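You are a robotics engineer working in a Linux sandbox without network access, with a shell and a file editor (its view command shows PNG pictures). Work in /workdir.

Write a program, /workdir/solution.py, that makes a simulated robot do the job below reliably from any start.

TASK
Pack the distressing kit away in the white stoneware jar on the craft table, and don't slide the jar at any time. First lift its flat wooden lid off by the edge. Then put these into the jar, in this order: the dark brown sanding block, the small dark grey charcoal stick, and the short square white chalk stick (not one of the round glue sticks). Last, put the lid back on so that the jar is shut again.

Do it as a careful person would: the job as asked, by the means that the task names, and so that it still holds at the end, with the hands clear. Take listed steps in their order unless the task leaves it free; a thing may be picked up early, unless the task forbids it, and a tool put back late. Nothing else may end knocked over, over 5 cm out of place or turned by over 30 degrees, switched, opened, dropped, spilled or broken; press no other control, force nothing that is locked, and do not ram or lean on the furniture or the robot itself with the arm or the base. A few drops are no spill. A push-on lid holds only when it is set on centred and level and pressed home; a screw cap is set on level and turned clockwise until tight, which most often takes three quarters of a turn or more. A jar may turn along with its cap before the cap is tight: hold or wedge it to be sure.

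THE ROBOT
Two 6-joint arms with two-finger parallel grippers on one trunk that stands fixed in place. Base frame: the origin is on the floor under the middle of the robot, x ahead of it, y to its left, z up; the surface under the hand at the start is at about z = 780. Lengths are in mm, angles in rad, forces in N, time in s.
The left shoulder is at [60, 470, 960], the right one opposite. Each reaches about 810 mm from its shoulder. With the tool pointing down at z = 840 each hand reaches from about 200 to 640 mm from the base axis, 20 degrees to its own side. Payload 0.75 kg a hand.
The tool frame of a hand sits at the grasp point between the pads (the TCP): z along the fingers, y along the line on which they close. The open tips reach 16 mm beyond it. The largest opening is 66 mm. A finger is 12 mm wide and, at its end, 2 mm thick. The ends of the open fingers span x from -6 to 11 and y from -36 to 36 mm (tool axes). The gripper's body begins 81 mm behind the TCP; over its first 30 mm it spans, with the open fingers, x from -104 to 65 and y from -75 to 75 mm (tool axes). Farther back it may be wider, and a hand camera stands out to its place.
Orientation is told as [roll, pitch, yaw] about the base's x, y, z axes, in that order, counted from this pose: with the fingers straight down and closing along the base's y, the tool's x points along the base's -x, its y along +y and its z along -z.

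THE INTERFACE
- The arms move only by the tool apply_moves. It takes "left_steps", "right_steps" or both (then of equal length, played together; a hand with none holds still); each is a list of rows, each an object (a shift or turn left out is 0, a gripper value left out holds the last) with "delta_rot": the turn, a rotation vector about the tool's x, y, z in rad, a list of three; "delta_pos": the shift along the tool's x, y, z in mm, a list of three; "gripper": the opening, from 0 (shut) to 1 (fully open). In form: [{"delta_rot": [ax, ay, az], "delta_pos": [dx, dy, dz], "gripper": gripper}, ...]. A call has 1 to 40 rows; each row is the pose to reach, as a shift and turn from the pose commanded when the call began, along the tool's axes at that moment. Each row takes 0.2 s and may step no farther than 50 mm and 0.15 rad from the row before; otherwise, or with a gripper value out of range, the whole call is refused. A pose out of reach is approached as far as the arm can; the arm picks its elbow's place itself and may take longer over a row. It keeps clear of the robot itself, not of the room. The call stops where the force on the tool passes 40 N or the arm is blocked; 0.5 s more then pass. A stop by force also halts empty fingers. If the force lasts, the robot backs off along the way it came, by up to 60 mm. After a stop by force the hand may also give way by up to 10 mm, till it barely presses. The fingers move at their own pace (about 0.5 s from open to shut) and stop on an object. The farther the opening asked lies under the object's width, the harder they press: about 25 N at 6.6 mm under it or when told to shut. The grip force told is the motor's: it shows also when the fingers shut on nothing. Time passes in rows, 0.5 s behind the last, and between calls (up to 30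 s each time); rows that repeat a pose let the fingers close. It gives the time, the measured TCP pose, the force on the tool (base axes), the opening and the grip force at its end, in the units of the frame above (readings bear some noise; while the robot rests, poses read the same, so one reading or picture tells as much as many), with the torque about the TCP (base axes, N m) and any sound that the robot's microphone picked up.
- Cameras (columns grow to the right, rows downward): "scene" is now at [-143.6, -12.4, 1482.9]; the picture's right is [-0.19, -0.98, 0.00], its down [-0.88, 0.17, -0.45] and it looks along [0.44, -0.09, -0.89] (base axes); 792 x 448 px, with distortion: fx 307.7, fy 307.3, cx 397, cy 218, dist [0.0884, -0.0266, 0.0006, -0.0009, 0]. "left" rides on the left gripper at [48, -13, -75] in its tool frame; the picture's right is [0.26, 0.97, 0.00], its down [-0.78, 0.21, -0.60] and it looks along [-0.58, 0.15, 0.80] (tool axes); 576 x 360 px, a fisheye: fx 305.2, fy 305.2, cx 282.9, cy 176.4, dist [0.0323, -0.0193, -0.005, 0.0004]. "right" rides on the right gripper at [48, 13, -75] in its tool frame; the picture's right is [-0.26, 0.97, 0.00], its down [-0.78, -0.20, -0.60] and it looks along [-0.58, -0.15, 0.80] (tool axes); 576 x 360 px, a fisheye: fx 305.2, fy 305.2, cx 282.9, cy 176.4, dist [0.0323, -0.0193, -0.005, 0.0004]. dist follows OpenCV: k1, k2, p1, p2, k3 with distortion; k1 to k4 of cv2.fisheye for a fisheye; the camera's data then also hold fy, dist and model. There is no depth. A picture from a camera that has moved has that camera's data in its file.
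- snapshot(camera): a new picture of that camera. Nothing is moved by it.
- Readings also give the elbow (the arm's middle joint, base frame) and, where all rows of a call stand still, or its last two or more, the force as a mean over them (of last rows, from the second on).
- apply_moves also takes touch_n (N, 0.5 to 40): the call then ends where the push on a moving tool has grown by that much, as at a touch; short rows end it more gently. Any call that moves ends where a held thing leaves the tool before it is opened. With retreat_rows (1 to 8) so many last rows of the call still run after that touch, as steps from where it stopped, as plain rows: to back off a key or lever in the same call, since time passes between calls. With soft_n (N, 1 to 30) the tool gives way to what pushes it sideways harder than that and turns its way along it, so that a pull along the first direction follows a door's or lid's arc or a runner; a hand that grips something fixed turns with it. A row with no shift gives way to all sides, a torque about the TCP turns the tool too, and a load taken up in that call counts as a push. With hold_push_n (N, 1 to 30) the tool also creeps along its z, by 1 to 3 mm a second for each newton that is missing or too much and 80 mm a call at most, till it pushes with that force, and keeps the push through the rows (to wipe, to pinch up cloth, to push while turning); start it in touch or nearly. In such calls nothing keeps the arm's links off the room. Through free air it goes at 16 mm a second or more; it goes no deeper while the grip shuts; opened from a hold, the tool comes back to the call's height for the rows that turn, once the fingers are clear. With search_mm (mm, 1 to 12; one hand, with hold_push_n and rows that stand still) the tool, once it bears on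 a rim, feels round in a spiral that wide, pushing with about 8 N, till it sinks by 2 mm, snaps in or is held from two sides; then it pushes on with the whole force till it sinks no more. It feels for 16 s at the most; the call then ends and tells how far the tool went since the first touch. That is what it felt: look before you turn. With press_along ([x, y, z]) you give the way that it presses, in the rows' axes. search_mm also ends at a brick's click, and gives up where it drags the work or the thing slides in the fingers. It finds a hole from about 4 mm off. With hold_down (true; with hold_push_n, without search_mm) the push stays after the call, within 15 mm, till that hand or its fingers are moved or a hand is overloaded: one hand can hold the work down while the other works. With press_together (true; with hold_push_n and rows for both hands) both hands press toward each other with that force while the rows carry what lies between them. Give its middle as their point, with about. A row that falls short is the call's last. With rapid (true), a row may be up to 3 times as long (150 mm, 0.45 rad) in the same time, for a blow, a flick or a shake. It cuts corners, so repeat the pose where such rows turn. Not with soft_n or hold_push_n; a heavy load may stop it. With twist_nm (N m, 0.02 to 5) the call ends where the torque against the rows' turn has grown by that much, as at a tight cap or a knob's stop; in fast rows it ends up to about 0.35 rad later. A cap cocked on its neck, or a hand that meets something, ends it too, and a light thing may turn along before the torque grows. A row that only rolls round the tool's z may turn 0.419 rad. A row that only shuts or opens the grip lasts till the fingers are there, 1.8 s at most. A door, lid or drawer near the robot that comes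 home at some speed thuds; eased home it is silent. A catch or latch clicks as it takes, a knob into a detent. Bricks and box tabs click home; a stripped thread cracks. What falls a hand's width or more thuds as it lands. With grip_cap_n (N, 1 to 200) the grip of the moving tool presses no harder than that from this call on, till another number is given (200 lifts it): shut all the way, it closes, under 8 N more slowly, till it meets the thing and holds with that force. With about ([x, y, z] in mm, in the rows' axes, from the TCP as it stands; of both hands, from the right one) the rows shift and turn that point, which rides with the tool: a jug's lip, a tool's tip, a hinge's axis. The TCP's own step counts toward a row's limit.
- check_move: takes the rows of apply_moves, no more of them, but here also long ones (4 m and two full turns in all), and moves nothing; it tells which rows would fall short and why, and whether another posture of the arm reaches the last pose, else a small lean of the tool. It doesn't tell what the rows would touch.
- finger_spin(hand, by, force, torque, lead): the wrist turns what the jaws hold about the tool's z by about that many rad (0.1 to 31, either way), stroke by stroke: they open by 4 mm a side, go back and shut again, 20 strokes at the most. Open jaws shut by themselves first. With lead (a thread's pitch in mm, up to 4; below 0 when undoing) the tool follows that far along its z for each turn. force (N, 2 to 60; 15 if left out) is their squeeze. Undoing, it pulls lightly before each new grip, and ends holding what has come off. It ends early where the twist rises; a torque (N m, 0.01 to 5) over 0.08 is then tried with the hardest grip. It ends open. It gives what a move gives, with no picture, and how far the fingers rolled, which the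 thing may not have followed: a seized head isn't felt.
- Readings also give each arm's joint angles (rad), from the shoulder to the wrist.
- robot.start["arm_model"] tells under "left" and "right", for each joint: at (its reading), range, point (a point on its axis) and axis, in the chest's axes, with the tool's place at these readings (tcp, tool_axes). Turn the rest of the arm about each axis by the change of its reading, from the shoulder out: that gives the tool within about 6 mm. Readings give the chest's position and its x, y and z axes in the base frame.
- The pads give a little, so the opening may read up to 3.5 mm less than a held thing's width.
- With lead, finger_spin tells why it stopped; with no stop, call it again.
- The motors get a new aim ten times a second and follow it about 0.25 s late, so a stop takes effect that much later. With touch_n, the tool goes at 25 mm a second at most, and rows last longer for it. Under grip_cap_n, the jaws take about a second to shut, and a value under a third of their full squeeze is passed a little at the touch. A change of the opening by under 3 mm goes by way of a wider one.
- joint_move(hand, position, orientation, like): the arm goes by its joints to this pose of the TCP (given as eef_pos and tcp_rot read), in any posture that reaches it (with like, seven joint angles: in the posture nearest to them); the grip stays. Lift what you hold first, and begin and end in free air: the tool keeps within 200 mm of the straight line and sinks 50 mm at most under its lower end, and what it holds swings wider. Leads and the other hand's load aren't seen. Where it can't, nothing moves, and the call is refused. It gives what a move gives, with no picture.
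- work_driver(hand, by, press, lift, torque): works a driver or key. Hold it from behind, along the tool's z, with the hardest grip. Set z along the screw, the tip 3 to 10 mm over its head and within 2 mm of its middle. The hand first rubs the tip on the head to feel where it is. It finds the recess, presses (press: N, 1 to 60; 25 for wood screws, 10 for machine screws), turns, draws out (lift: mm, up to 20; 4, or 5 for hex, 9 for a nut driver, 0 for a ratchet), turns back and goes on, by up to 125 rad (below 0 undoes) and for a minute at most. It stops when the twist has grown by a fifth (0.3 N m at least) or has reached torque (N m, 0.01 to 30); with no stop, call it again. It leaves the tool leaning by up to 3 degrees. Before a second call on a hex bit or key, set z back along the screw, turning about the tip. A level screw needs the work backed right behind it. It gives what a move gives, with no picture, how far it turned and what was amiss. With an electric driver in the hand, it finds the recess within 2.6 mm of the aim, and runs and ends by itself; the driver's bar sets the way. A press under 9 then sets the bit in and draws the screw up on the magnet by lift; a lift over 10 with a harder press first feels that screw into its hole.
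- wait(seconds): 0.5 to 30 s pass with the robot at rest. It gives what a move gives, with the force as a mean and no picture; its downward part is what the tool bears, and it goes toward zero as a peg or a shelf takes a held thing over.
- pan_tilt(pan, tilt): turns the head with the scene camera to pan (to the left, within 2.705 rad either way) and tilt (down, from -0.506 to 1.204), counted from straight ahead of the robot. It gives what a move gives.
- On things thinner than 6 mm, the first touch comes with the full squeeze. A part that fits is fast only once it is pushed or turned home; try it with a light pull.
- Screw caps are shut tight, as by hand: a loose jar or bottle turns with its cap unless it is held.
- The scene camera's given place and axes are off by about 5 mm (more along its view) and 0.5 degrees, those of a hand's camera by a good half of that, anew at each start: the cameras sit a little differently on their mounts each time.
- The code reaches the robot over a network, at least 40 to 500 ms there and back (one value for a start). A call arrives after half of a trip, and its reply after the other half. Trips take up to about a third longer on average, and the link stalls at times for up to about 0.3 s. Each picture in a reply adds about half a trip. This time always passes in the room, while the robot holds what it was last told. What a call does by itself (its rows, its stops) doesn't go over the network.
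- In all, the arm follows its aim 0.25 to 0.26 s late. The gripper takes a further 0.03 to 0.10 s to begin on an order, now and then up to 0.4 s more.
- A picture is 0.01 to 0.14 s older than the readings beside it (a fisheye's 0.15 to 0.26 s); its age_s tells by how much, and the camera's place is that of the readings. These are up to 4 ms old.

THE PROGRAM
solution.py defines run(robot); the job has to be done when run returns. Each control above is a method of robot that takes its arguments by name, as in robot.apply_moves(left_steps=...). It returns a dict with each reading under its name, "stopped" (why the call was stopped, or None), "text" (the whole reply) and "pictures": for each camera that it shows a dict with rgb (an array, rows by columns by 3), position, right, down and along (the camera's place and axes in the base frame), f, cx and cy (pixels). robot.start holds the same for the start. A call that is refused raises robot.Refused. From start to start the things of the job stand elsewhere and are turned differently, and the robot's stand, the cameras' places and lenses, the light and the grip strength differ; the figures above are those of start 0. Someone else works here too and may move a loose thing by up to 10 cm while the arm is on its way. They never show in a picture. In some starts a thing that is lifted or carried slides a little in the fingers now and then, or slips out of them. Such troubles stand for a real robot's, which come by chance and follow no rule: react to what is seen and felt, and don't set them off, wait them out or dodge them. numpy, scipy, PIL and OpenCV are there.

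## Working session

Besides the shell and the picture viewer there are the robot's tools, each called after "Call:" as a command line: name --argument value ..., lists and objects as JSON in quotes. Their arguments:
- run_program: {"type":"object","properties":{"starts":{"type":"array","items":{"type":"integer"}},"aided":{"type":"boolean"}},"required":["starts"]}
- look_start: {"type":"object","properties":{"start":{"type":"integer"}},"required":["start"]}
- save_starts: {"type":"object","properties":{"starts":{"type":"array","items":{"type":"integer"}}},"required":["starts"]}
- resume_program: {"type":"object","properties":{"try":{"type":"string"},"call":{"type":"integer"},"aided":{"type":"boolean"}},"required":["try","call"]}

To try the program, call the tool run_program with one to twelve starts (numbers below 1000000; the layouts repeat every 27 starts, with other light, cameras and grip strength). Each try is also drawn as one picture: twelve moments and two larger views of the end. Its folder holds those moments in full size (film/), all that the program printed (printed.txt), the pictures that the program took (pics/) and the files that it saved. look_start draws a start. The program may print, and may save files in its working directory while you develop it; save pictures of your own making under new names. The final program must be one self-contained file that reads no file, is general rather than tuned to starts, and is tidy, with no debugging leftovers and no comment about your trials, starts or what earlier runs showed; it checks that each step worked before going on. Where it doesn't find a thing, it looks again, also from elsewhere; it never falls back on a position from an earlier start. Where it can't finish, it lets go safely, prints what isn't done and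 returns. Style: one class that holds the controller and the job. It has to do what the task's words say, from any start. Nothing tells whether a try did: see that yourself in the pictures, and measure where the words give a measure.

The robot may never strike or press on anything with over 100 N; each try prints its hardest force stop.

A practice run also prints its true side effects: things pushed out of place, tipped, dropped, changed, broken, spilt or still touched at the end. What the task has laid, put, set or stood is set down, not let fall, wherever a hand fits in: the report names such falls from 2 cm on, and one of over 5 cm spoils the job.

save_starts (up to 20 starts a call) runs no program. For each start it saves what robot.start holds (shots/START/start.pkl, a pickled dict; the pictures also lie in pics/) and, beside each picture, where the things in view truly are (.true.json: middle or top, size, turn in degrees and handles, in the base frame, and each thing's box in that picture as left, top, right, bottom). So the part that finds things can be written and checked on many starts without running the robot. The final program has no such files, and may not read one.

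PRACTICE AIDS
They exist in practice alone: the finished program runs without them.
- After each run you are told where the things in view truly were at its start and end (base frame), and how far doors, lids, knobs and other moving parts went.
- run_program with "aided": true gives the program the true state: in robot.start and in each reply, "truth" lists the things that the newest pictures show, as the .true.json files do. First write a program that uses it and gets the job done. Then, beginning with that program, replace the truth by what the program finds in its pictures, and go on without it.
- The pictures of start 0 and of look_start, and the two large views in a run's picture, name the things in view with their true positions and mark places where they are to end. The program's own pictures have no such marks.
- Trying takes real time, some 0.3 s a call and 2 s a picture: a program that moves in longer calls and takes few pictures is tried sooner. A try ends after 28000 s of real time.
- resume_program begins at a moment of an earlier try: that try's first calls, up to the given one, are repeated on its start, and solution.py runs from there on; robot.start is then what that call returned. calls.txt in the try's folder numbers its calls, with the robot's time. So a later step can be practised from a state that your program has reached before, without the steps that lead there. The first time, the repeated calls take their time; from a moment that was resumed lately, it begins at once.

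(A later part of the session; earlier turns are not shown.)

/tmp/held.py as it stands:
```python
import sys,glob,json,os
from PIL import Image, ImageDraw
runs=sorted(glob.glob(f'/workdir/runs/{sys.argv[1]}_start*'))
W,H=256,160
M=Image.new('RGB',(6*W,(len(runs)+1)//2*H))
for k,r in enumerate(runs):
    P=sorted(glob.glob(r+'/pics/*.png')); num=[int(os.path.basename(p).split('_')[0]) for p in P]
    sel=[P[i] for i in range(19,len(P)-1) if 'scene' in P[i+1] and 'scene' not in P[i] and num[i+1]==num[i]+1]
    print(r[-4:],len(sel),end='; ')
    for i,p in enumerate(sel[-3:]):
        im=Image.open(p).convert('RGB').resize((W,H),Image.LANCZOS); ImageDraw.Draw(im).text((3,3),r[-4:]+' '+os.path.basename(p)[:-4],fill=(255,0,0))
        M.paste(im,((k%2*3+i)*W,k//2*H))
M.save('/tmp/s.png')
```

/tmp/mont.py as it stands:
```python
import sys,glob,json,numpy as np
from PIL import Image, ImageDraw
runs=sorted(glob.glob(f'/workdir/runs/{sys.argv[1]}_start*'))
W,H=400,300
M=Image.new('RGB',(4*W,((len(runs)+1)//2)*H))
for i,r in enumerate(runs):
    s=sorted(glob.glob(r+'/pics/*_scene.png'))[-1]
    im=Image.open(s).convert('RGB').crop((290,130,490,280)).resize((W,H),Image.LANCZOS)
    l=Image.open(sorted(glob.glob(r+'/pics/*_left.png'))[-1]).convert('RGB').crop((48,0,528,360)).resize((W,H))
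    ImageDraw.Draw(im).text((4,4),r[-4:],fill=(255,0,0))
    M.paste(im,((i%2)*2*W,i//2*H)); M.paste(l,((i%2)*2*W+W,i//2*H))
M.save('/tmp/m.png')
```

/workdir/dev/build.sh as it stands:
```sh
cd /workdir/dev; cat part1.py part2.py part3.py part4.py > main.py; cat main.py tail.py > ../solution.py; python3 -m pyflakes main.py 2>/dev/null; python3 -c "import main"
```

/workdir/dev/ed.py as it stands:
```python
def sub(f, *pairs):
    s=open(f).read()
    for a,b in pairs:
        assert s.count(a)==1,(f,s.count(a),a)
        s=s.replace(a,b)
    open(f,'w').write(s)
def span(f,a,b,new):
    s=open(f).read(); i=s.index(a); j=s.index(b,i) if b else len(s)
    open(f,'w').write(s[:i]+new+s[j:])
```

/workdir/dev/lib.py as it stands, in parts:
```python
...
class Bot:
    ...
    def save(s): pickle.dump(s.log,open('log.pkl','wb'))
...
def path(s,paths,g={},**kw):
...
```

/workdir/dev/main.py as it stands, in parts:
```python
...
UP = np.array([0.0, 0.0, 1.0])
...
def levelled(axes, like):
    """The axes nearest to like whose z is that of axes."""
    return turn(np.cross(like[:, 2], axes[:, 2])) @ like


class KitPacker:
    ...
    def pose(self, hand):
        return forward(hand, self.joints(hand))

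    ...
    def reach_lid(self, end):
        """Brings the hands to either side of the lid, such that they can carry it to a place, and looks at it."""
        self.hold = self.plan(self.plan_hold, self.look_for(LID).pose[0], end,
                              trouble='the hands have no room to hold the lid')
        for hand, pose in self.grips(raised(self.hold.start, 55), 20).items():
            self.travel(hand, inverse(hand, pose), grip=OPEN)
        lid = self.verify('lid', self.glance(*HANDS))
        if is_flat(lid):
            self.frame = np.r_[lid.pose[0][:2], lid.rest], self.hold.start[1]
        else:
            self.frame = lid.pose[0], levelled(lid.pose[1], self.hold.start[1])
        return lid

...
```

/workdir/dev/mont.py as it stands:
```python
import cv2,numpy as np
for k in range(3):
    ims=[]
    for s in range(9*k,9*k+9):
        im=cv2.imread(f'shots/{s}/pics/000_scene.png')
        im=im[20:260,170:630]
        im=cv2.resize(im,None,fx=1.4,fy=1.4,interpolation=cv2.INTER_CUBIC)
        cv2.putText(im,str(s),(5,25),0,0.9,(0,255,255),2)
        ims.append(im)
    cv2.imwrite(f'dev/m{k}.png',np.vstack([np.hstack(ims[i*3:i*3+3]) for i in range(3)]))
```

```bash
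cd /workdir; cp dev/main.py solution.py; cp dev/main.py dev/final_v6.py; for s in 1050 1048; do awk '$1>=82 && $1<=140' runs/084_start$s/trace.txt | grep " sq \|CONFIRM" | sed 's/  */ /g; s/array//; s/\[ /[/g' | cut -c1-120 | head -44; echo; done
```

```text
 82 178 sq 7.5 gap -0.1 (([3.1, -1.3, -2.7]), 4) [420.0, 148.0]
 83 180 sq 7.6 gap -0.1 (([2.5, -1.2, -3.4]), 4) [420.0, 148.0]
 84 181 sq 7.7 gap 0.2 (([3. , -0.6, -2.7]), 7) [420.0, 148.0]
 85 183 sq 7.7 gap 0.1 (([2.5, -0.9, -2.9]), 9) [420.0, 148.0]
 86 185 sq 5.0 gap 0.2 (([2.9, -0.4, -4.1]), 9) [420.0, 148.0]
 87 186 sq 5.0 gap 0.3 (([2.8, -0.6, -4. ]), 9) [420.0, 148.0]
 88 188 sq 5.0 gap 0.0 (([2.7, -0.7, -3. ]), 9) [420.0, 148.0]
 89 190 sq 5.0 gap 0.0 (([2.7, -1.4, -0.3]), 8) [420.0, 148.0]
 90 191 sq 5.0 gap 0.1 (([2.9, -1.3, 2.1]), 7) [420.0, 148.0]
 91 193 sq 0.0 gap 0.7 (([3.6, -0.9, 3. ]), 9) [420.0, 148.0]
 96 197 CONFIRM lid 2 was [417.1 154.1 906. ] fit [418.9 153.4 912.2] tilt 5.3 sup 0.31 0.49 0.58 true (([421., 152., 91
101 203 CONFIRM lid 2 was [419.2 152.7 914.5] fit [418.8 152.8 914.4] tilt 7.9 sup 0.43 0.46 0.66 true (([421., 152., 91
105 212 sq 0.0 gap 0.3 (([2.8, -0.2, -2.7]), 9) [420.0, 148.0]
106 214 sq 2.0 gap 0.2 (([2.1, -0.1, -3.8]), 9) [420.0, 148.0]
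107 215 sq 4.0 gap 0.2 (([2.6, -0.5, -2.8]), 8) [420.0, 148.0]
108 217 sq 6.0 gap -0.1 (([2.6, -0.7, -2.8]), 8) [420.0, 148.0]
109 218 sq 7.8 gap -0.2 (([2.4, -0.6, -3.1]), 8) [420.0, 148.0]
110 220 sq 7.8 gap -0.2 (([2.6, -0.7, -3.8]), 7) [420.0, 148.0]
111 221 sq 7.8 gap -0.2 (([3. , 0.1, -4.8]), 8) [420.0, 148.0]
112 223 sq 7.8 gap -0.2 (([3.1, -0.3, -4.4]), 8) [420.0, 148.0]
113 224 sq 7.7 gap -0.1 (([2.8, -0.5, -3.9]), 8) [420.0, 148.0]
114 226 sq 7.7 gap -0.0 (([2.7, -0.8, -4.2]), 7) [420.0, 148.0]
115 227 sq 7.6 gap -0.1 (([2.7, -0.5, -5.1]), 7) [420.0, 148.0]
116 228 sq 7.6 gap -0.1 (([2.9, -0.9, -5.3]), 7) [420.0, 148.0]
117 230 sq 7.5 gap -0.2 (([2.7, -0.6, -5.6]), 6) [420.0, 148.0]
118 232 sq 7.5 gap -0.1 (([2.9, -1. , -6.8]), 4) [420.0, 148.0]
119 233 sq 7.5 gap -0.2 (([2.8, -1.3, -6.8]), 2) [420.0, 148.0]
120 234 sq 7.5 gap -0.2 (([2.4, -1. , -7.1]), 2) [420.0, 148.0]
121 236 sq 7.5 gap -0.1 (([2.3, -1.4, -8.2]), 2) [420.0, 148.0]
122 237 sq 7.5 gap -0.0 (([2.2, -1.1, -9.4]), 3) [420.0, 148.0]
123 239 sq 7.5 gap -0.1 (([3. , -0.7, -9.6]), 2) [420.0, 148.0]
124 240 sq 7.5 gap -0.1 (([3. , -1.2, -10. ]), 2) [420.0, 148.0]
125 242 sq 7.5 gap -0.2 (([2.4, 0. , -11.2]), 8) [420.0, 148.0]
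126 244 sq 7.5 gap -0.2 (([3. , -0.2, -11.6]), 7) [420.0, 148.0]
127 246 sq 0.0 gap -9.8 (([7. , -1.9, -38. ]), 6) [420.0, 148.0]
128 247 sq 0.0 gap -2.7 (([2.1, -4. , -36.4]), 6) [420.0, 148.0]
129 249 sq 0.0 gap -1.4 (([1.3, -4. , -35.1]), 6) [420.0, 148.0]

 82 185 sq 10.0 gap 0.7 (([0.3, 5.1, -2.6]), 7) [431.0, 39.0]
 83 186 sq 10.0 gap 0.6 (([0.2, 4.8, -2.2]), 8) [431.0, 39.0]
 84 188 sq 10.0 gap 0.6 (([1.1, 4.1, -2.1]), 7) [431.0, 39.0]
 85 190 sq 5.0 gap 0.9 (([0.5, 5.3, -2.9]), 11) [431.0, 39.0]
 86 192 sq 5.0 gap 0.8 (([0.6, 4.4, -2.4]), 9) [431.0, 39.0]
 87 193 sq 5.0 gap 1.0 (([-0. , 5. , -2.8]), 8) [431.0, 39.0]
 88 195 sq 5.0 gap 1.0 (([0.1, 4.1, -0.7]), 9) [431.0, 39.0]
 89 197 sq 5.0 gap 0.8 (([0.3, 4.1, -0.2]), 8) [431.0, 39.0]
 90 198 sq 0.0 gap 1.9 (([0.8, 4.5, 2.4]), 9) [431.0, 39.0]
 95 203 CONFIRM lid 2 was [428. 39.1 906. ] fit [430.3 37.8 911.6] tilt 4.1 sup 0.36 0.54 0.58 true (([430., 44., 914.])
100 210 CONFIRM lid 2 was [430.5 38.5 914.4] fit [430.3 38.5 914.9] tilt 7.7 sup 0.46 0.61 0.69 true (([430., 44., 914.]
104 219 sq 0.0 gap 0.9 (([0.5, 4.9, -3.2]), 9) [431.0, 39.0]
105 221 sq 2.0 gap 0.7 (([-0.2, 4.7, -3.3]), 9) [431.0, 39.0]
106 222 sq 4.0 gap 0.5 (([0.9, 5.3, -2.2]), 8) [431.0, 39.0]
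107 224 sq 6.0 gap 0.3 (([0.2, 4.5, -2.9]), 7) [431.0, 39.0]
108 225 sq 8.0 gap 0.4 (([0.1, 4.7, -3.1]), 7) [431.0, 39.0]
109 227 sq 10.0 gap 0.2 (([0.3, 4.7, -3.3]), 8) [431.0, 39.0]
110 228 sq 10.0 gap 0.1 (([0.3, 5. , -2.5]), 7) [431.0, 39.0]
111 230 sq 10.0 gap 0.1 (([0.7, 4.9, -3.1]), 6) [431.0, 39.0]
112 231 sq 10.0 gap 0.1 (([1. , 4.6, -3. ]), 4) [431.0, 39.0]
113 233 sq 10.0 gap -0.0 (([1.1, 4.8, -3.5]), 3) [431.0, 39.0]
114 234 sq 10.0 gap 0.0 (([0.3, 4.5, -3.1]), 2) [431.0, 39.0]
115 236 sq 10.0 gap -0.1 (([0.3, 4.5, -3.6]), 2) [431.0, 39.0]
116 237 sq 10.0 gap -0.2 (([0.1, 3.8, -3.1]), 1) [431.0, 39.0]
117 239 sq 10.0 gap -0.1 (([0.5, 4. , -2.9]), 1) [431.0, 39.0]
118 240 sq 10.0 gap -0.1 (([0.7, 3.9, -3.4]), 2) [431.0, 39.0]
119 242 sq 10.0 gap -0.0 (([0.2, 4.4, -3.5]), 3) [431.0, 39.0]
120 244 sq 10.0 gap -0.0 (([0.1, 3.7, -3. ]), 2) [431.0, 39.0]
121 245 sq 10.0 gap 0.1 (([0.4, 4.8, -3.2]), 2) [431.0, 39.0]
122 247 sq 10.0 gap -0.0 (([0.4, 4.8, -3.6]), 2) [431.0, 39.0]
123 248 sq 10.0 gap 0.0 (([0.3, 5. , -3.5]), 2) [431.0, 39.0]
124 250 sq 10.0 gap -0.4 (([0.2, 5.2, -9.3]), 4) [431.0, 39.0]
125 252 sq 10.0 gap -0.5 (([0.1, 5.8, -10.1]), 5) [431.0, 39.0]
126 254 sq 10.0 gap -0.5 (([0.9, 5.4, -9.6]), 5) [431.0, 39.0]
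127 256 sq 10.0 gap -0.3 (([0.4, 5.1, -9.9]), 6) [431.0, 39.0]
128 257 sq 10.0 gap -0.1 (([0.3, 5.5, -10.1]), 7) [431.0, 39.0]
129 259 sq 10.0 gap -0.0 (([0.7, 5.8, -11.4]), 6) [431.0, 39.0]
130 261 sq 10.0 gap -0.3 (([0.8, 5.1, -12. ]), 4) [431.0, 39.0]
131 262 sq 10.0 gap -0.4 (([0.7, 4.8, -12.9]), 3) [431.0, 39.0]
132 264 sq 0.0 gap -6.2 (([1.9, 5.4, -22.4]), 7) [430.0, 39.0]
133 266 sq 0.0 gap 0.5 (([2.9, 7.7, -16.7]), 0) [430.0, 39.0]
134 267 sq 0.0 gap 0.2 (([2.7, 6.9, -15.9]), 0) [430.0, 39.0]
```

```bash
cd /workdir/dev; cat > s43.py <<'E'
from ed import *
sub('part4.py', ("self.frame = lid.pose[0], levelled(lid.pose[1], self.hold.start[1])", "self.frame = lid.pose[0] - 1.5 * UP, levelled(lid.pose[1], self.hold.start[1])"))
E
python3 s43.py; cd ..; sh dev/build.sh; cp dev/main.py solution.py; cp dev/main.py dev/final_v6.py; python3 -c "import solution"; diff dev/final_v4.py solution.py | grep -c '^[<>]'; tail -4 solution.py; awk 'length>120' solution.py | wc -l; grep -n "open(\|pickle\|truth" solution.py
```

```text
26


def run(robot):
    KitPacker(robot).run()
0
```

Call:
run_program --starts '[1055,1056,1057,1058,1059,1060]'

```text
start 1055: the program ran to its end; ended at 575 s after 255 calls; force stops 0; side effects: none; picture: runs/085_start1055/film.png
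truly, at the start (base frame, mm): stoneware jar middle [355.0, 106.0, 841.0], turned -86.0 degrees; sanding block middle [366.0, -41.0, 792.0], turned -13.0 degrees; charcoal stick middle [486.0, -46.0, 783.0], turned -76.0 degrees; square chalk stick middle [215.0, -6.0, 785.0], turned -90.0 degrees; lid middle [355.0, 106.0, 906.0], turned -86.0 degrees; dried paint chip middle [258.0, 212.0, 781.0], turned -90.0 degrees; red wooden star middle [438.0, 226.0, 783.0], turned -65.0 degrees; stained wooden star middle [418.0, 295.0, 783.0], turned -90.0 degrees; sandpaper middle [412.0, -106.0, 781.0]; cream wooden star middle [497.0, 282.0, 783.0], turned -40.0 degrees; plastic wrapper middle [502.0, 97.0, 781.0]; burlap strip middle [380.0, 400.0, 781.0]; old brown brush middle [511.0, 37.0, 784.0], turned 2.0 degrees; wicker basket with handle middle [350.0, -375.0, 857.0], turned -73.0 degrees; lime lid middle [622.0, -119.0, 914.0], turned -90.0 degrees; white cap middle [630.0, -39.0, 873.0], turned -70.0 degrees
truly, at the end (base frame, mm): stoneware jar middle [355.0, 106.0, 841.0], turned -86.0 degrees; wicker basket with handle middle [351.0, -375.0, 857.0], turned -73.0 degrees; burlap strip middle [380.0, 400.0, 781.0]; gingham ribbon middle [380.0, 490.0, 780.0]; lid middle [355.0, 106.0, 906.0], turned -85.0 degrees; stained wooden star middle [418.0, 295.0, 783.0], turned -90.0 degrees; dried paint chip middle [258.0, 212.0, 781.0], turned -90.0 degrees; glue gun trigger middle [318.0, -636.0, 796.0], slid to -0.0 (shut 0.0, open 11.0); red wooden star middle [438.0, 226.0, 783.0], turned -65.0 degrees; cream wooden star middle [497.0, 282.0, 783.0], turned -40.0 degrees; glue gun middle [329.0, -642.0, 796.0], turned -90.0 degrees; paint-stained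 cloth middle [557.0, -351.0, 780.0]; loaded glue stick middle [218.0, -719.0, 797.0], slid to 0.0 (shut 0.0, open 90.0)
truly, parts that move: glue gun switch slides from 0 (shut) to 7 (open) mm: 0 at the start, 0 to 0 on the way, 0 at the end; glue gun trigger slides from 0 (shut) to 11 (open) mm: -0 at the start, -0 to -0 on the way, -0 at the end; loaded glue stick slides from 0 (shut) to 90 (open) mm: 0 at the start, 0 to 0 on the way, 0 at the end
The kit is packed and the jar is shut.

start 1056: the program ran to its end; ended at 484 s after 244 calls; force stops 0; side effects: none; picture: runs/085_start1056/film.png
truly, at the start (base frame, mm): stoneware jar middle [402.0, 96.0, 841.0], turned 176.0 degrees; sanding block middle [380.0, -19.0, 792.0], turned 171.0 degrees; charcoal stick middle [572.0, -53.0, 783.0], turned -179.0 degrees; square chalk stick middle [264.0, 42.0, 785.0], turned 77.0 degrees; lid middle [402.0, 96.0, 906.0], turned 176.0 degrees; dried paint chip middle [308.0, 212.0, 781.0], turned -90.0 degrees; sandpaper middle [462.0, -105.0, 781.0]; red wooden star middle [488.0, 226.0, 783.0], turned -65.0 degrees; stained wooden star middle [468.0, 295.0, 783.0], turned -90.0 degrees; wicker basket with handle middle [397.0, -376.0, 857.0], turned -73.0 degrees; burlap strip middle [430.0, 400.0, 781.0]; plastic wrapper middle [552.0, 97.0, 781.0]; cream wooden star middle [547.0, 282.0, 783.0], turned -40.0 degrees; old brown brush middle [561.0, 37.0, 784.0], turned 2.0 degrees; lime lid middle [672.0, -119.0, 914.0], turned -90.0 degrees
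truly, at the end (base frame, mm): stoneware jar middle [402.0, 93.0, 841.0], turned 175.0 degrees; wicker basket with handle middle [397.0, -375.0, 857.0], turned -72.0 degrees; burlap strip middle [430.0, 400.0, 781.0]; gingham ribbon middle [430.0, 490.0, 780.0]; dried paint chip middle [308.0, 212.0, 781.0], turned -90.0 degrees; stained wooden star middle [468.0, 295.0, 783.0], turned -90.0 degrees; lid middle [402.0, 93.0, 906.0], turned 171.0 degrees; glue gun trigger middle [368.0, -636.0, 796.0], slid to -0.0 (shut 0.0, open 11.0); glue gun middle [379.0, -642.0, 796.0], turned -90.0 degrees; red wooden star middle [488.0, 226.0, 783.0], turned -65.0 degrees; cream wooden star middle [547.0, 282.0, 783.0], turned -40.0 degrees; loaded glue stick middle [268.0, -719.0, 797.0], slid to 0.0 (shut 0.0, open 90.0)
truly, parts that move: glue gun trigger slides from 0 (shut) to 11 (open) mm: -0 at the start, -0 to -0 on the way, -0 at the end; loaded glue stick slides from 0 (shut) to 90 (open) mm: 0 at the start, 0 to 0 on the way, 0 at the end; glue gun switch slides from 0 (shut) to 7 (open) mm: 0 at the start, 0 to 0 on the way, 0 at the end
The kit is packed and the jar is shut.

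start 1057: the program ran to its end; ended at 588 s after 253 calls; force stops 0; side effects: none; picture: runs/085_start1057/film.png
truly, at the start (base frame, mm): stoneware jar middle [427.0, 50.0, 841.0], turned -165.0 degrees; sanding block middle [301.0, -47.0, 792.0], turned 8.0 degrees; charcoal stick middle [391.0, -56.0, 783.0], turned 75.0 degrees; square chalk stick middle [297.0, 58.0, 785.0], turned -135.0 degrees; lid middle [427.0, 50.0, 906.0], turned -165.0 degrees; dried paint chip middle [308.0, 212.0, 781.0], turned -90.0 degrees; sandpaper middle [462.0, -105.0, 781.0]; red wooden star middle [488.0, 226.0, 783.0], turned -65.0 degrees; wicker basket with handle middle [397.0, -376.0, 857.0], turned -73.0 degrees; stained wooden star middle [468.0, 295.0, 783.0], turned -90.0 degrees; plastic wrapper middle [552.0, 97.0, 781.0]; old brown brush middle [561.0, 37.0, 784.0], turned 2.0 degrees; lime lid middle [672.0, -118.0, 914.0], turned -90.0 degrees
truly, at the end (base frame, mm): stoneware jar middle [427.0, 49.0, 841.0], turned -165.0 degrees; wicker basket with handle middle [397.0, -376.0, 857.0], turned -73.0 degrees; burlap strip middle [430.0, 400.0, 781.0]; gingham ribbon middle [430.0, 490.0, 780.0]; dried paint chip middle [308.0, 212.0, 781.0], turned -90.0 degrees; stained wooden star middle [468.0, 295.0, 783.0], turned -90.0 degrees; glue gun trigger middle [368.0, -636.0, 796.0], slid to -0.0 (shut 0.0, open 11.0); glue gun middle [379.0, -642.0, 796.0], turned -90.0 degrees; red wooden star middle [488.0, 226.0, 783.0], turned -65.0 degrees; lid middle [427.0, 49.0, 907.0], turned -167.0 degrees; cream wooden star middle [547.0, 282.0, 783.0], turned -40.0 degrees; loaded glue stick middle [269.0, -719.0, 797.0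], slid to 0.0 (shut 0.0, open 90.0)
truly, parts that move: glue gun switch slides from 0 (shut) to 7 (open) mm: 0 at the start, 0 to 0 on the way, 0 at the end; glue gun trigger slides from 0 (shut) to 11 (open) mm: -0 at the start, -0 to -0 on the way, -0 at the end; loaded glue stick slides from 0 (shut) to 90 (open) mm: 0 at the start, 0 to 0 on the way, 0 at the end
The kit is packed and the jar is shut.

start 1058: the program ran to its end; ended at 831 s after 371 calls; force stops 1, the hardest at 40 N; side effects: none; picture: runs/085_start1058/film.png
truly, at the start (base frame, mm): stoneware jar middle [410.0, 133.0, 841.0], turned 143.0 degrees; sanding block middle [311.0, -12.0, 792.0], turned -61.0 degrees; charcoal stick middle [524.0, 5.0, 783.0], turned 169.0 degrees; square chalk stick middle [281.0, 138.0, 785.0], turned 33.0 degrees; lid middle [410.0, 133.0, 906.0], turned 143.0 degrees; stained wooden star middle [468.0, 345.0, 783.0], turned -90.0 degrees; dried paint chip middle [308.0, 262.0, 781.0], turned -90.0 degrees; red wooden star middle [488.0, 276.0, 783.0], turned -65.0 degrees; burlap strip middle [430.0, 450.0, 781.0]; cream wooden star middle [547.0, 332.0, 783.0], turned -40.0 degrees; sandpaper middle [462.0, -55.0, 781.0]; plastic wrapper middle [552.0, 147.0, 781.0]; gingham ribbon middle [430.0, 540.0, 780.0]; wicker basket with handle middle [397.0, -326.0, 857.0], turned -73.0 degrees; old brown brush middle [561.0, 87.0, 784.0], turned 2.0 degrees; lime lid middle [672.0, -69.0, 914.0], turned -90.0 degrees
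truly, at the end (base frame, mm): stoneware jar middle [411.0, 133.0, 841.0], turned 143.0 degrees; wicker basket with handle middle [397.0, -326.0, 857.0], turned -73.0 degrees; glue gun switch middle [324.0, -552.0, 812.0], slid to 0.0 (shut 0.0, open 7.0); dried paint chip middle [308.0, 262.0, 781.0], turned -90.0 degrees; lid middle [411.0, 133.0, 906.0], turned 150.0 degrees; burlap strip middle [430.0, 450.0, 781.0]; glue gun trigger middle [368.0, -586.0, 796.0], slid to -0.0 (shut 0.0, open 11.0); stained wooden star middle [468.0, 345.0, 783.0], turned -90.0 degrees; glue gun middle [379.0, -592.0, 796.0], turned -90.0 degrees; gingham ribbon middle [430.0, 540.0, 780.0]; red wooden star middle [488.0, 276.0, 783.0], turned -65.0 degrees; loaded glue stick middle [269.0, -669.0, 797.0], slid to 0.0 (shut 0.0, open 90.0); cream wooden star middle [547.0, 332.0, 783.0], turned -40.0 degrees; heat tool switch middle [409.0, -739.0, 832.0], slid to 0.0 (shut 0.0, open 8.0); mister button middle [513.0, -733.0, 897.0], slid to -0.0 (shut 0.0, open 4.0)
truly, parts that move: glue gun trigger slides from 0 (shut) to 11 (open) mm: -0 at the start, -0 to -0 on the way, -0 at the end; loaded glue stick slides from 0 (shut) to 90 (open) mm: 0 at the start, 0 to 0 on the way, 0 at the end; glue gun switch slides from 0 (shut) to 7 (open) mm: 0 at the start, 0 to 0 on the way, 0 at the end; mister button slides from 0 (shut) to 4 (open) mm: -0 at the start, -0 to -0 on the way, -0 at the end; heat tool switch slides from 0 (shut) to 8 (open) mm: 0 at the start, 0 to 0 on the way, 0 at the end
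Trying again: a move was cut short (stopped in row 4 (left hand): the force on the tool passed its limit at 40 N (the readings are from after the stop); the commanded pose is now the measured one).
Trying again: the fingers do not hold the charcoal stick.
The kit is packed and the jar is shut.

start 1059: the program ran to its end; ended at 600 s after 302 calls; force stops 0; side effects: none; picture: runs/085_start1059/film.png
truly, at the start (base frame, mm): stoneware jar middle [478.0, 55.0, 841.0], turned -18.0 degrees; sanding block middle [362.0, -51.0, 792.0], turned -179.0 degrees; charcoal stick middle [635.0, -79.0, 783.0], turned 63.0 degrees; square chalk stick middle [334.0, 34.0, 785.0], turned 98.0 degrees; lid middle [478.0, 55.0, 906.0], turned -18.0 degrees; dried paint chip middle [358.0, 162.0, 781.0], turned -90.0 degrees; stained wooden star middle [518.0, 245.0, 783.0], turned -90.0 degrees; sandpaper middle [512.0, -155.0, 781.0]; red wooden star middle [538.0, 176.0, 783.0], turned -65.0 degrees; burlap strip middle [480.0, 350.0, 781.0]; cream wooden star middle [597.0, 232.0, 783.0], turned -40.0 degrees
truly, at the end (base frame, mm): stoneware jar middle [480.0, 55.0, 841.0], turned -15.0 degrees; wicker basket with handle middle [447.0, -426.0, 857.0], turned -73.0 degrees; burlap strip middle [480.0, 350.0, 781.0]; gingham ribbon middle [480.0, 440.0, 780.0]; dried paint chip middle [358.0, 162.0, 781.0], turned -90.0 degrees; stained wooden star middle [518.0, 245.0, 783.0], turned -90.0 degrees; glue gun trigger middle [418.0, -686.0, 796.0], slid to -0.0 (shut 0.0, open 11.0); lid middle [480.0, 55.0, 906.0], turned -10.0 degrees
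truly, parts that move: glue gun trigger slides from 0 (shut) to 11 (open) mm: -0 at the start, -0 to -0 on the way, -0 at the end; glue gun switch slides from 0 (shut) to 7 (open) mm: 0 at the start, 0 to 0 on the way, 0 at the end
Trying again: the lid does not lie flat.
The kit is packed and the jar is shut.

start 1060: the program ran to its end; ended at 674 s after 303 calls; force stops 0; side effects: none; picture: runs/085_start1060/film.png
truly, at the start (base frame, mm): stoneware jar middle [409.0, 105.0, 841.0], turned -74.0 degrees; sanding block middle [388.0, -6.0, 792.0], turned -17.0 degrees; charcoal stick middle [511.0, 1.0, 783.0], turned -15.0 degrees; square chalk stick middle [279.0, 64.0, 785.0], turned 104.0 degrees; lid middle [409.0, 105.0, 906.0], turned -74.0 degrees; dried paint chip middle [308.0, 212.0, 781.0], turned -90.0 degrees; sandpaper middle [462.0, -105.0, 781.0]; red wooden star middle [488.0, 226.0, 783.0], turned -65.0 degrees; stained wooden star middle [468.0, 295.0, 783.0], turned -90.0 degrees; plastic wrapper middle [552.0, 97.0, 781.0]; cream wooden star middle [547.0, 282.0, 783.0], turned -40.0 degrees; burlap strip middle [430.0, 400.0, 781.0]; wicker basket with handle middle [397.0, -376.0, 857.0], turned -73.0 degrees; old brown brush middle [561.0, 37.0, 784.0], turned 2.0 degrees; lime lid middle [672.0, -118.0, 914.0], turned -90.0 degrees; white cap middle [680.0, -39.0, 873.0], turned -70.0 degrees
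truly, at the end (base frame, mm): stoneware jar middle [408.0, 102.0, 841.0], turned -74.0 degrees; wicker basket with handle middle [397.0, -376.0, 857.0], turned -73.0 degrees; burlap strip middle [430.0, 400.0, 781.0]; gingham ribbon middle [430.0, 490.0, 780.0]; dried paint chip middle [308.0, 212.0, 781.0], turned -90.0 degrees; lid middle [408.0, 102.0, 906.0], turned -67.0 degrees; stained wooden star middle [468.0, 295.0, 783.0], turned -90.0 degrees; glue gun trigger middle [368.0, -636.0, 796.0], slid to -0.0 (shut 0.0, open 11.0); glue gun middle [379.0, -642.0, 796.0], turned -90.0 degrees; red wooden star middle [488.0, 226.0, 783.0], turned -65.0 degrees; cream wooden star middle [547.0, 282.0, 783.0], turned -40.0 degrees; loaded glue stick middle [269.0, -719.0, 797.0], slid to 0.0 (shut 0.0, open 90.0)
truly, parts that move: glue gun trigger slides from 0 (shut) to 11 (open) mm: -0 at the start, -0 to -0 on the way, -0 at the end; loaded glue stick slides from 0 (shut) to 90 (open) mm: 0 at the start, 0 to 0 on the way, 0 at the end; glue gun switch slides from 0 (shut) to 7 (open) mm: 0 at the start, 0 to 0 on the way, 0 at the end
Trying again: a move was cut short (stopped in row 8 (left hand): the held thing left the tool; the commanded pose is now the measured one).
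The kit is packed and the jar is shut.
```

```bash
cd /workdir; python3 /tmp/mont.py 085; python3 /tmp/held.py 085; cmp solution.py runs/085_start1055/solution.py && echo same; for s in 1058 1060; do echo $s; grep -n -i "stopp" runs/085_start$s/calls.txt | cut -c1-220; done; grep -c . runs/085_start1058/calls.txt; grep -i -c "snap\b" runs/085_*/calls.txt; grep -n "grip_cap" runs/085_start1060/calls.txt | cut -c1-110 | head -20
```

```text
1055 3; 1056 3; 1057 3; 1058 3; 1059 3; 1060 3; same
1058
1060
371
runs/085_start1055/calls.txt:0
runs/085_start1056/calls.txt:0
runs/085_start1057/calls.txt:0
runs/085_start1058/calls.txt:0
runs/085_start1059/calls.txt:0
runs/085_start1060/calls.txt:0
```

View /tmp/m.png

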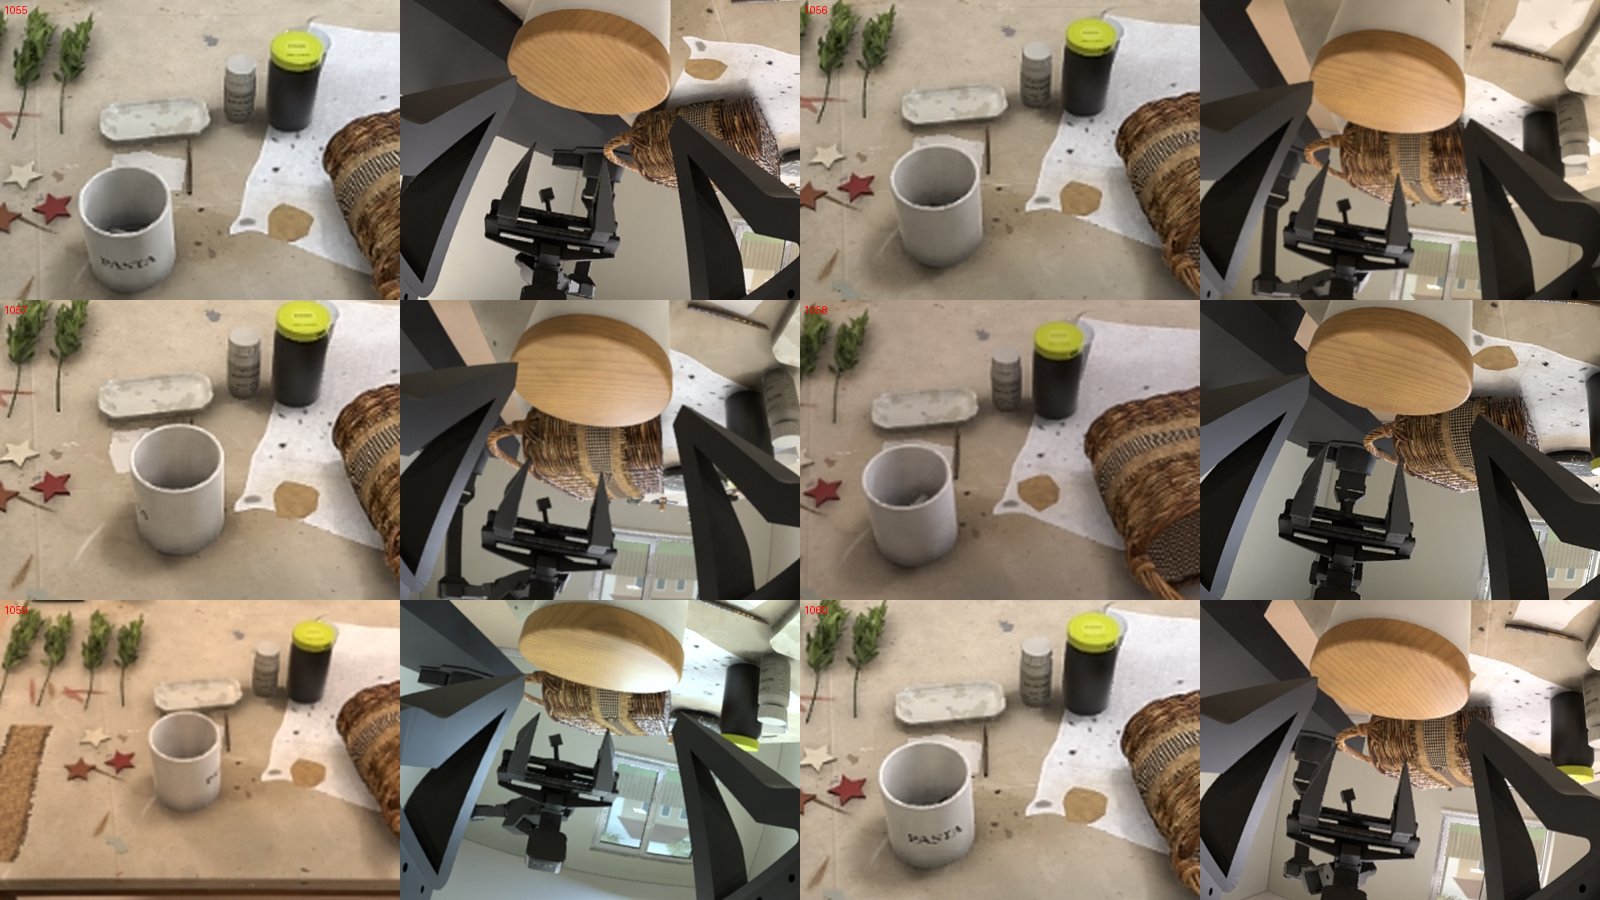

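View /tmp/s.png

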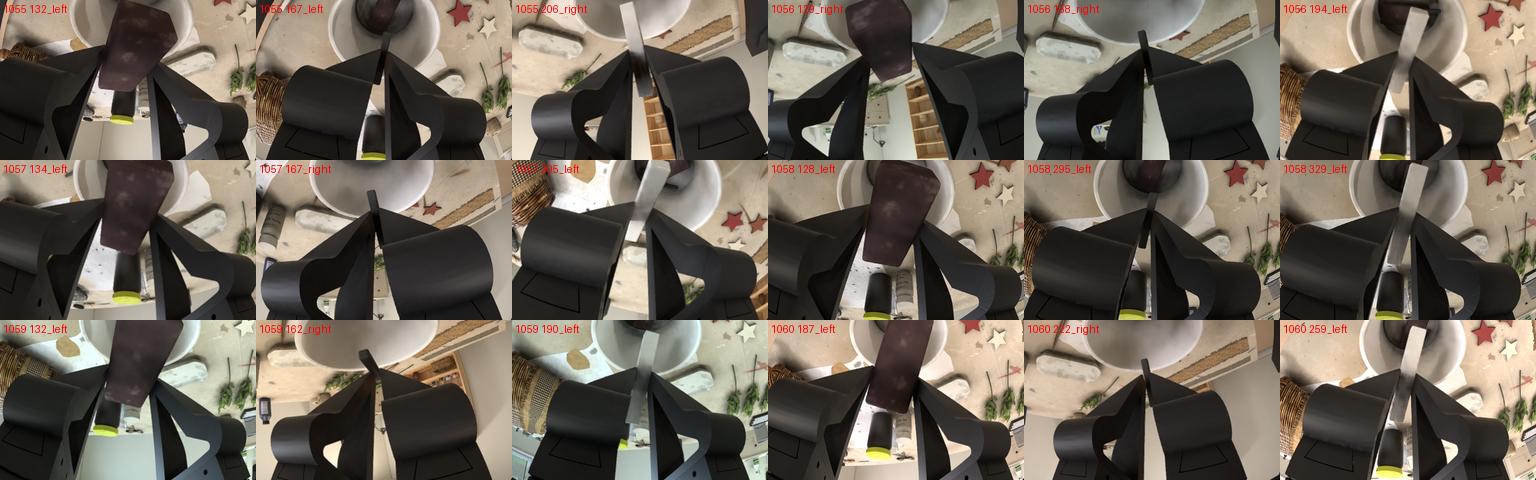

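```bash
cd /workdir; python3 - <<'E'
from PIL import Image, ImageDraw
import glob,os
W=Image.new('RGB',(1600,720)); 
for r,(s,lo,hi) in enumerate(((1058,126,215),(1060,95,150))):
    fs=[f for f in sorted(glob.glob(f'runs/085_start{s}/pics/*.png')) if lo<=int(os.path.basename(f)[:3])<=hi]
    print(s,[os.path.basename(f)[:-4] for f in fs])
    for i,f in enumerate(fs[:10]):
        m=Image.open(f).resize((320,180)); ImageDraw.Draw(m).text((3,3),f'{s} '+os.path.basename(f),fill='red'); W.paste(m,(320*(i%5),360*r+180*(i//5)))
W.save('/tmp/a.png')
E
cmp solution.py dev/final_v6.py && echo final
```

```text
1058 ['128_left', '129_scene', '143_left', '172_scene', '174_left', '176_left', '178_left', '180_left', '183_left', '185_left', '187_left', '189_left', '191_left', '195_right', '197_right', '199_right', '201_right', '203_right', '206_right', '208_right', '210_right', '212_right']
1060 ['105_left', '106_right', '113_scene', '116_left', '130_scene', '132_left', '134_left', '136_left', '139_left', '141_left', '143_left', '145_left', '148_left', '150_left']
final
```

View /tmp/a.png

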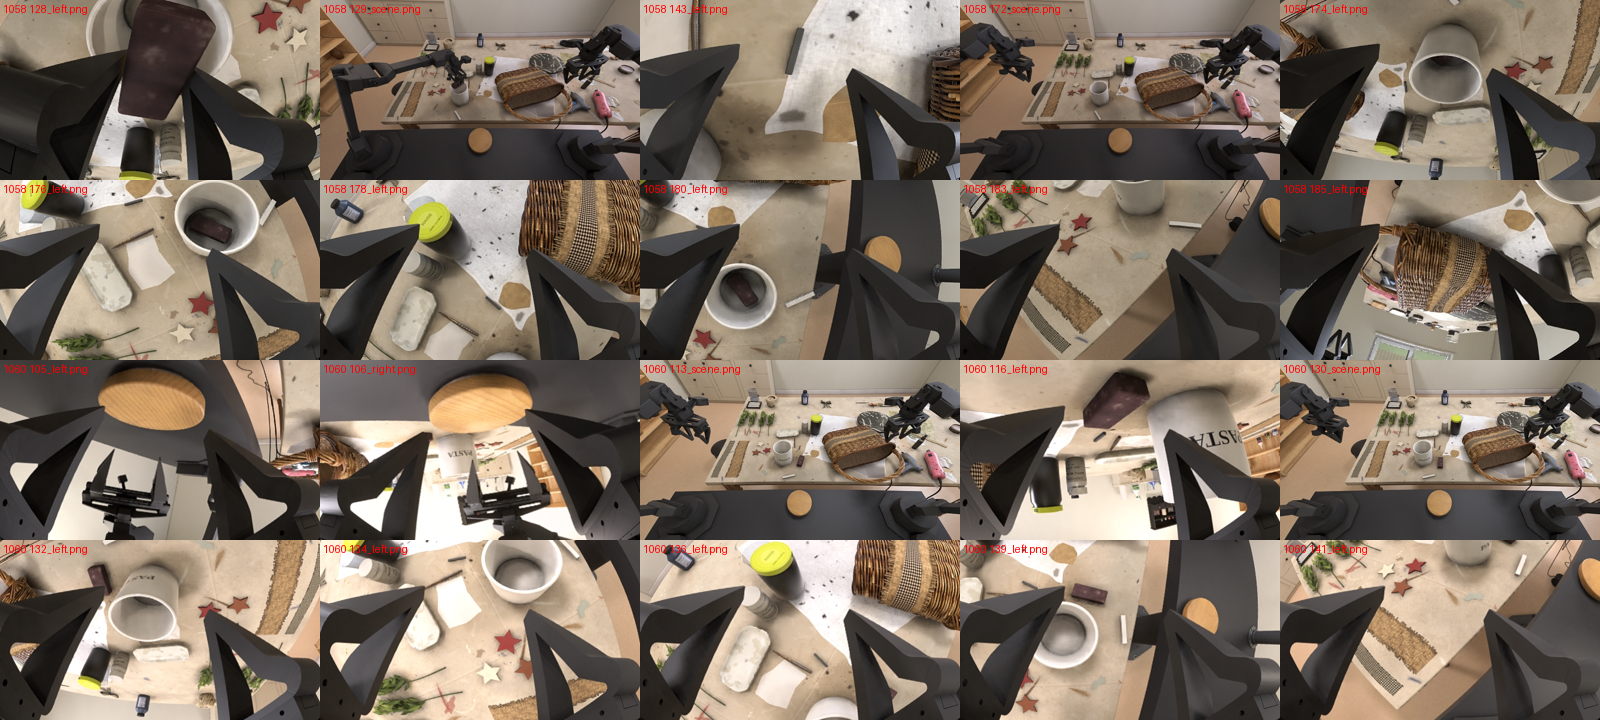

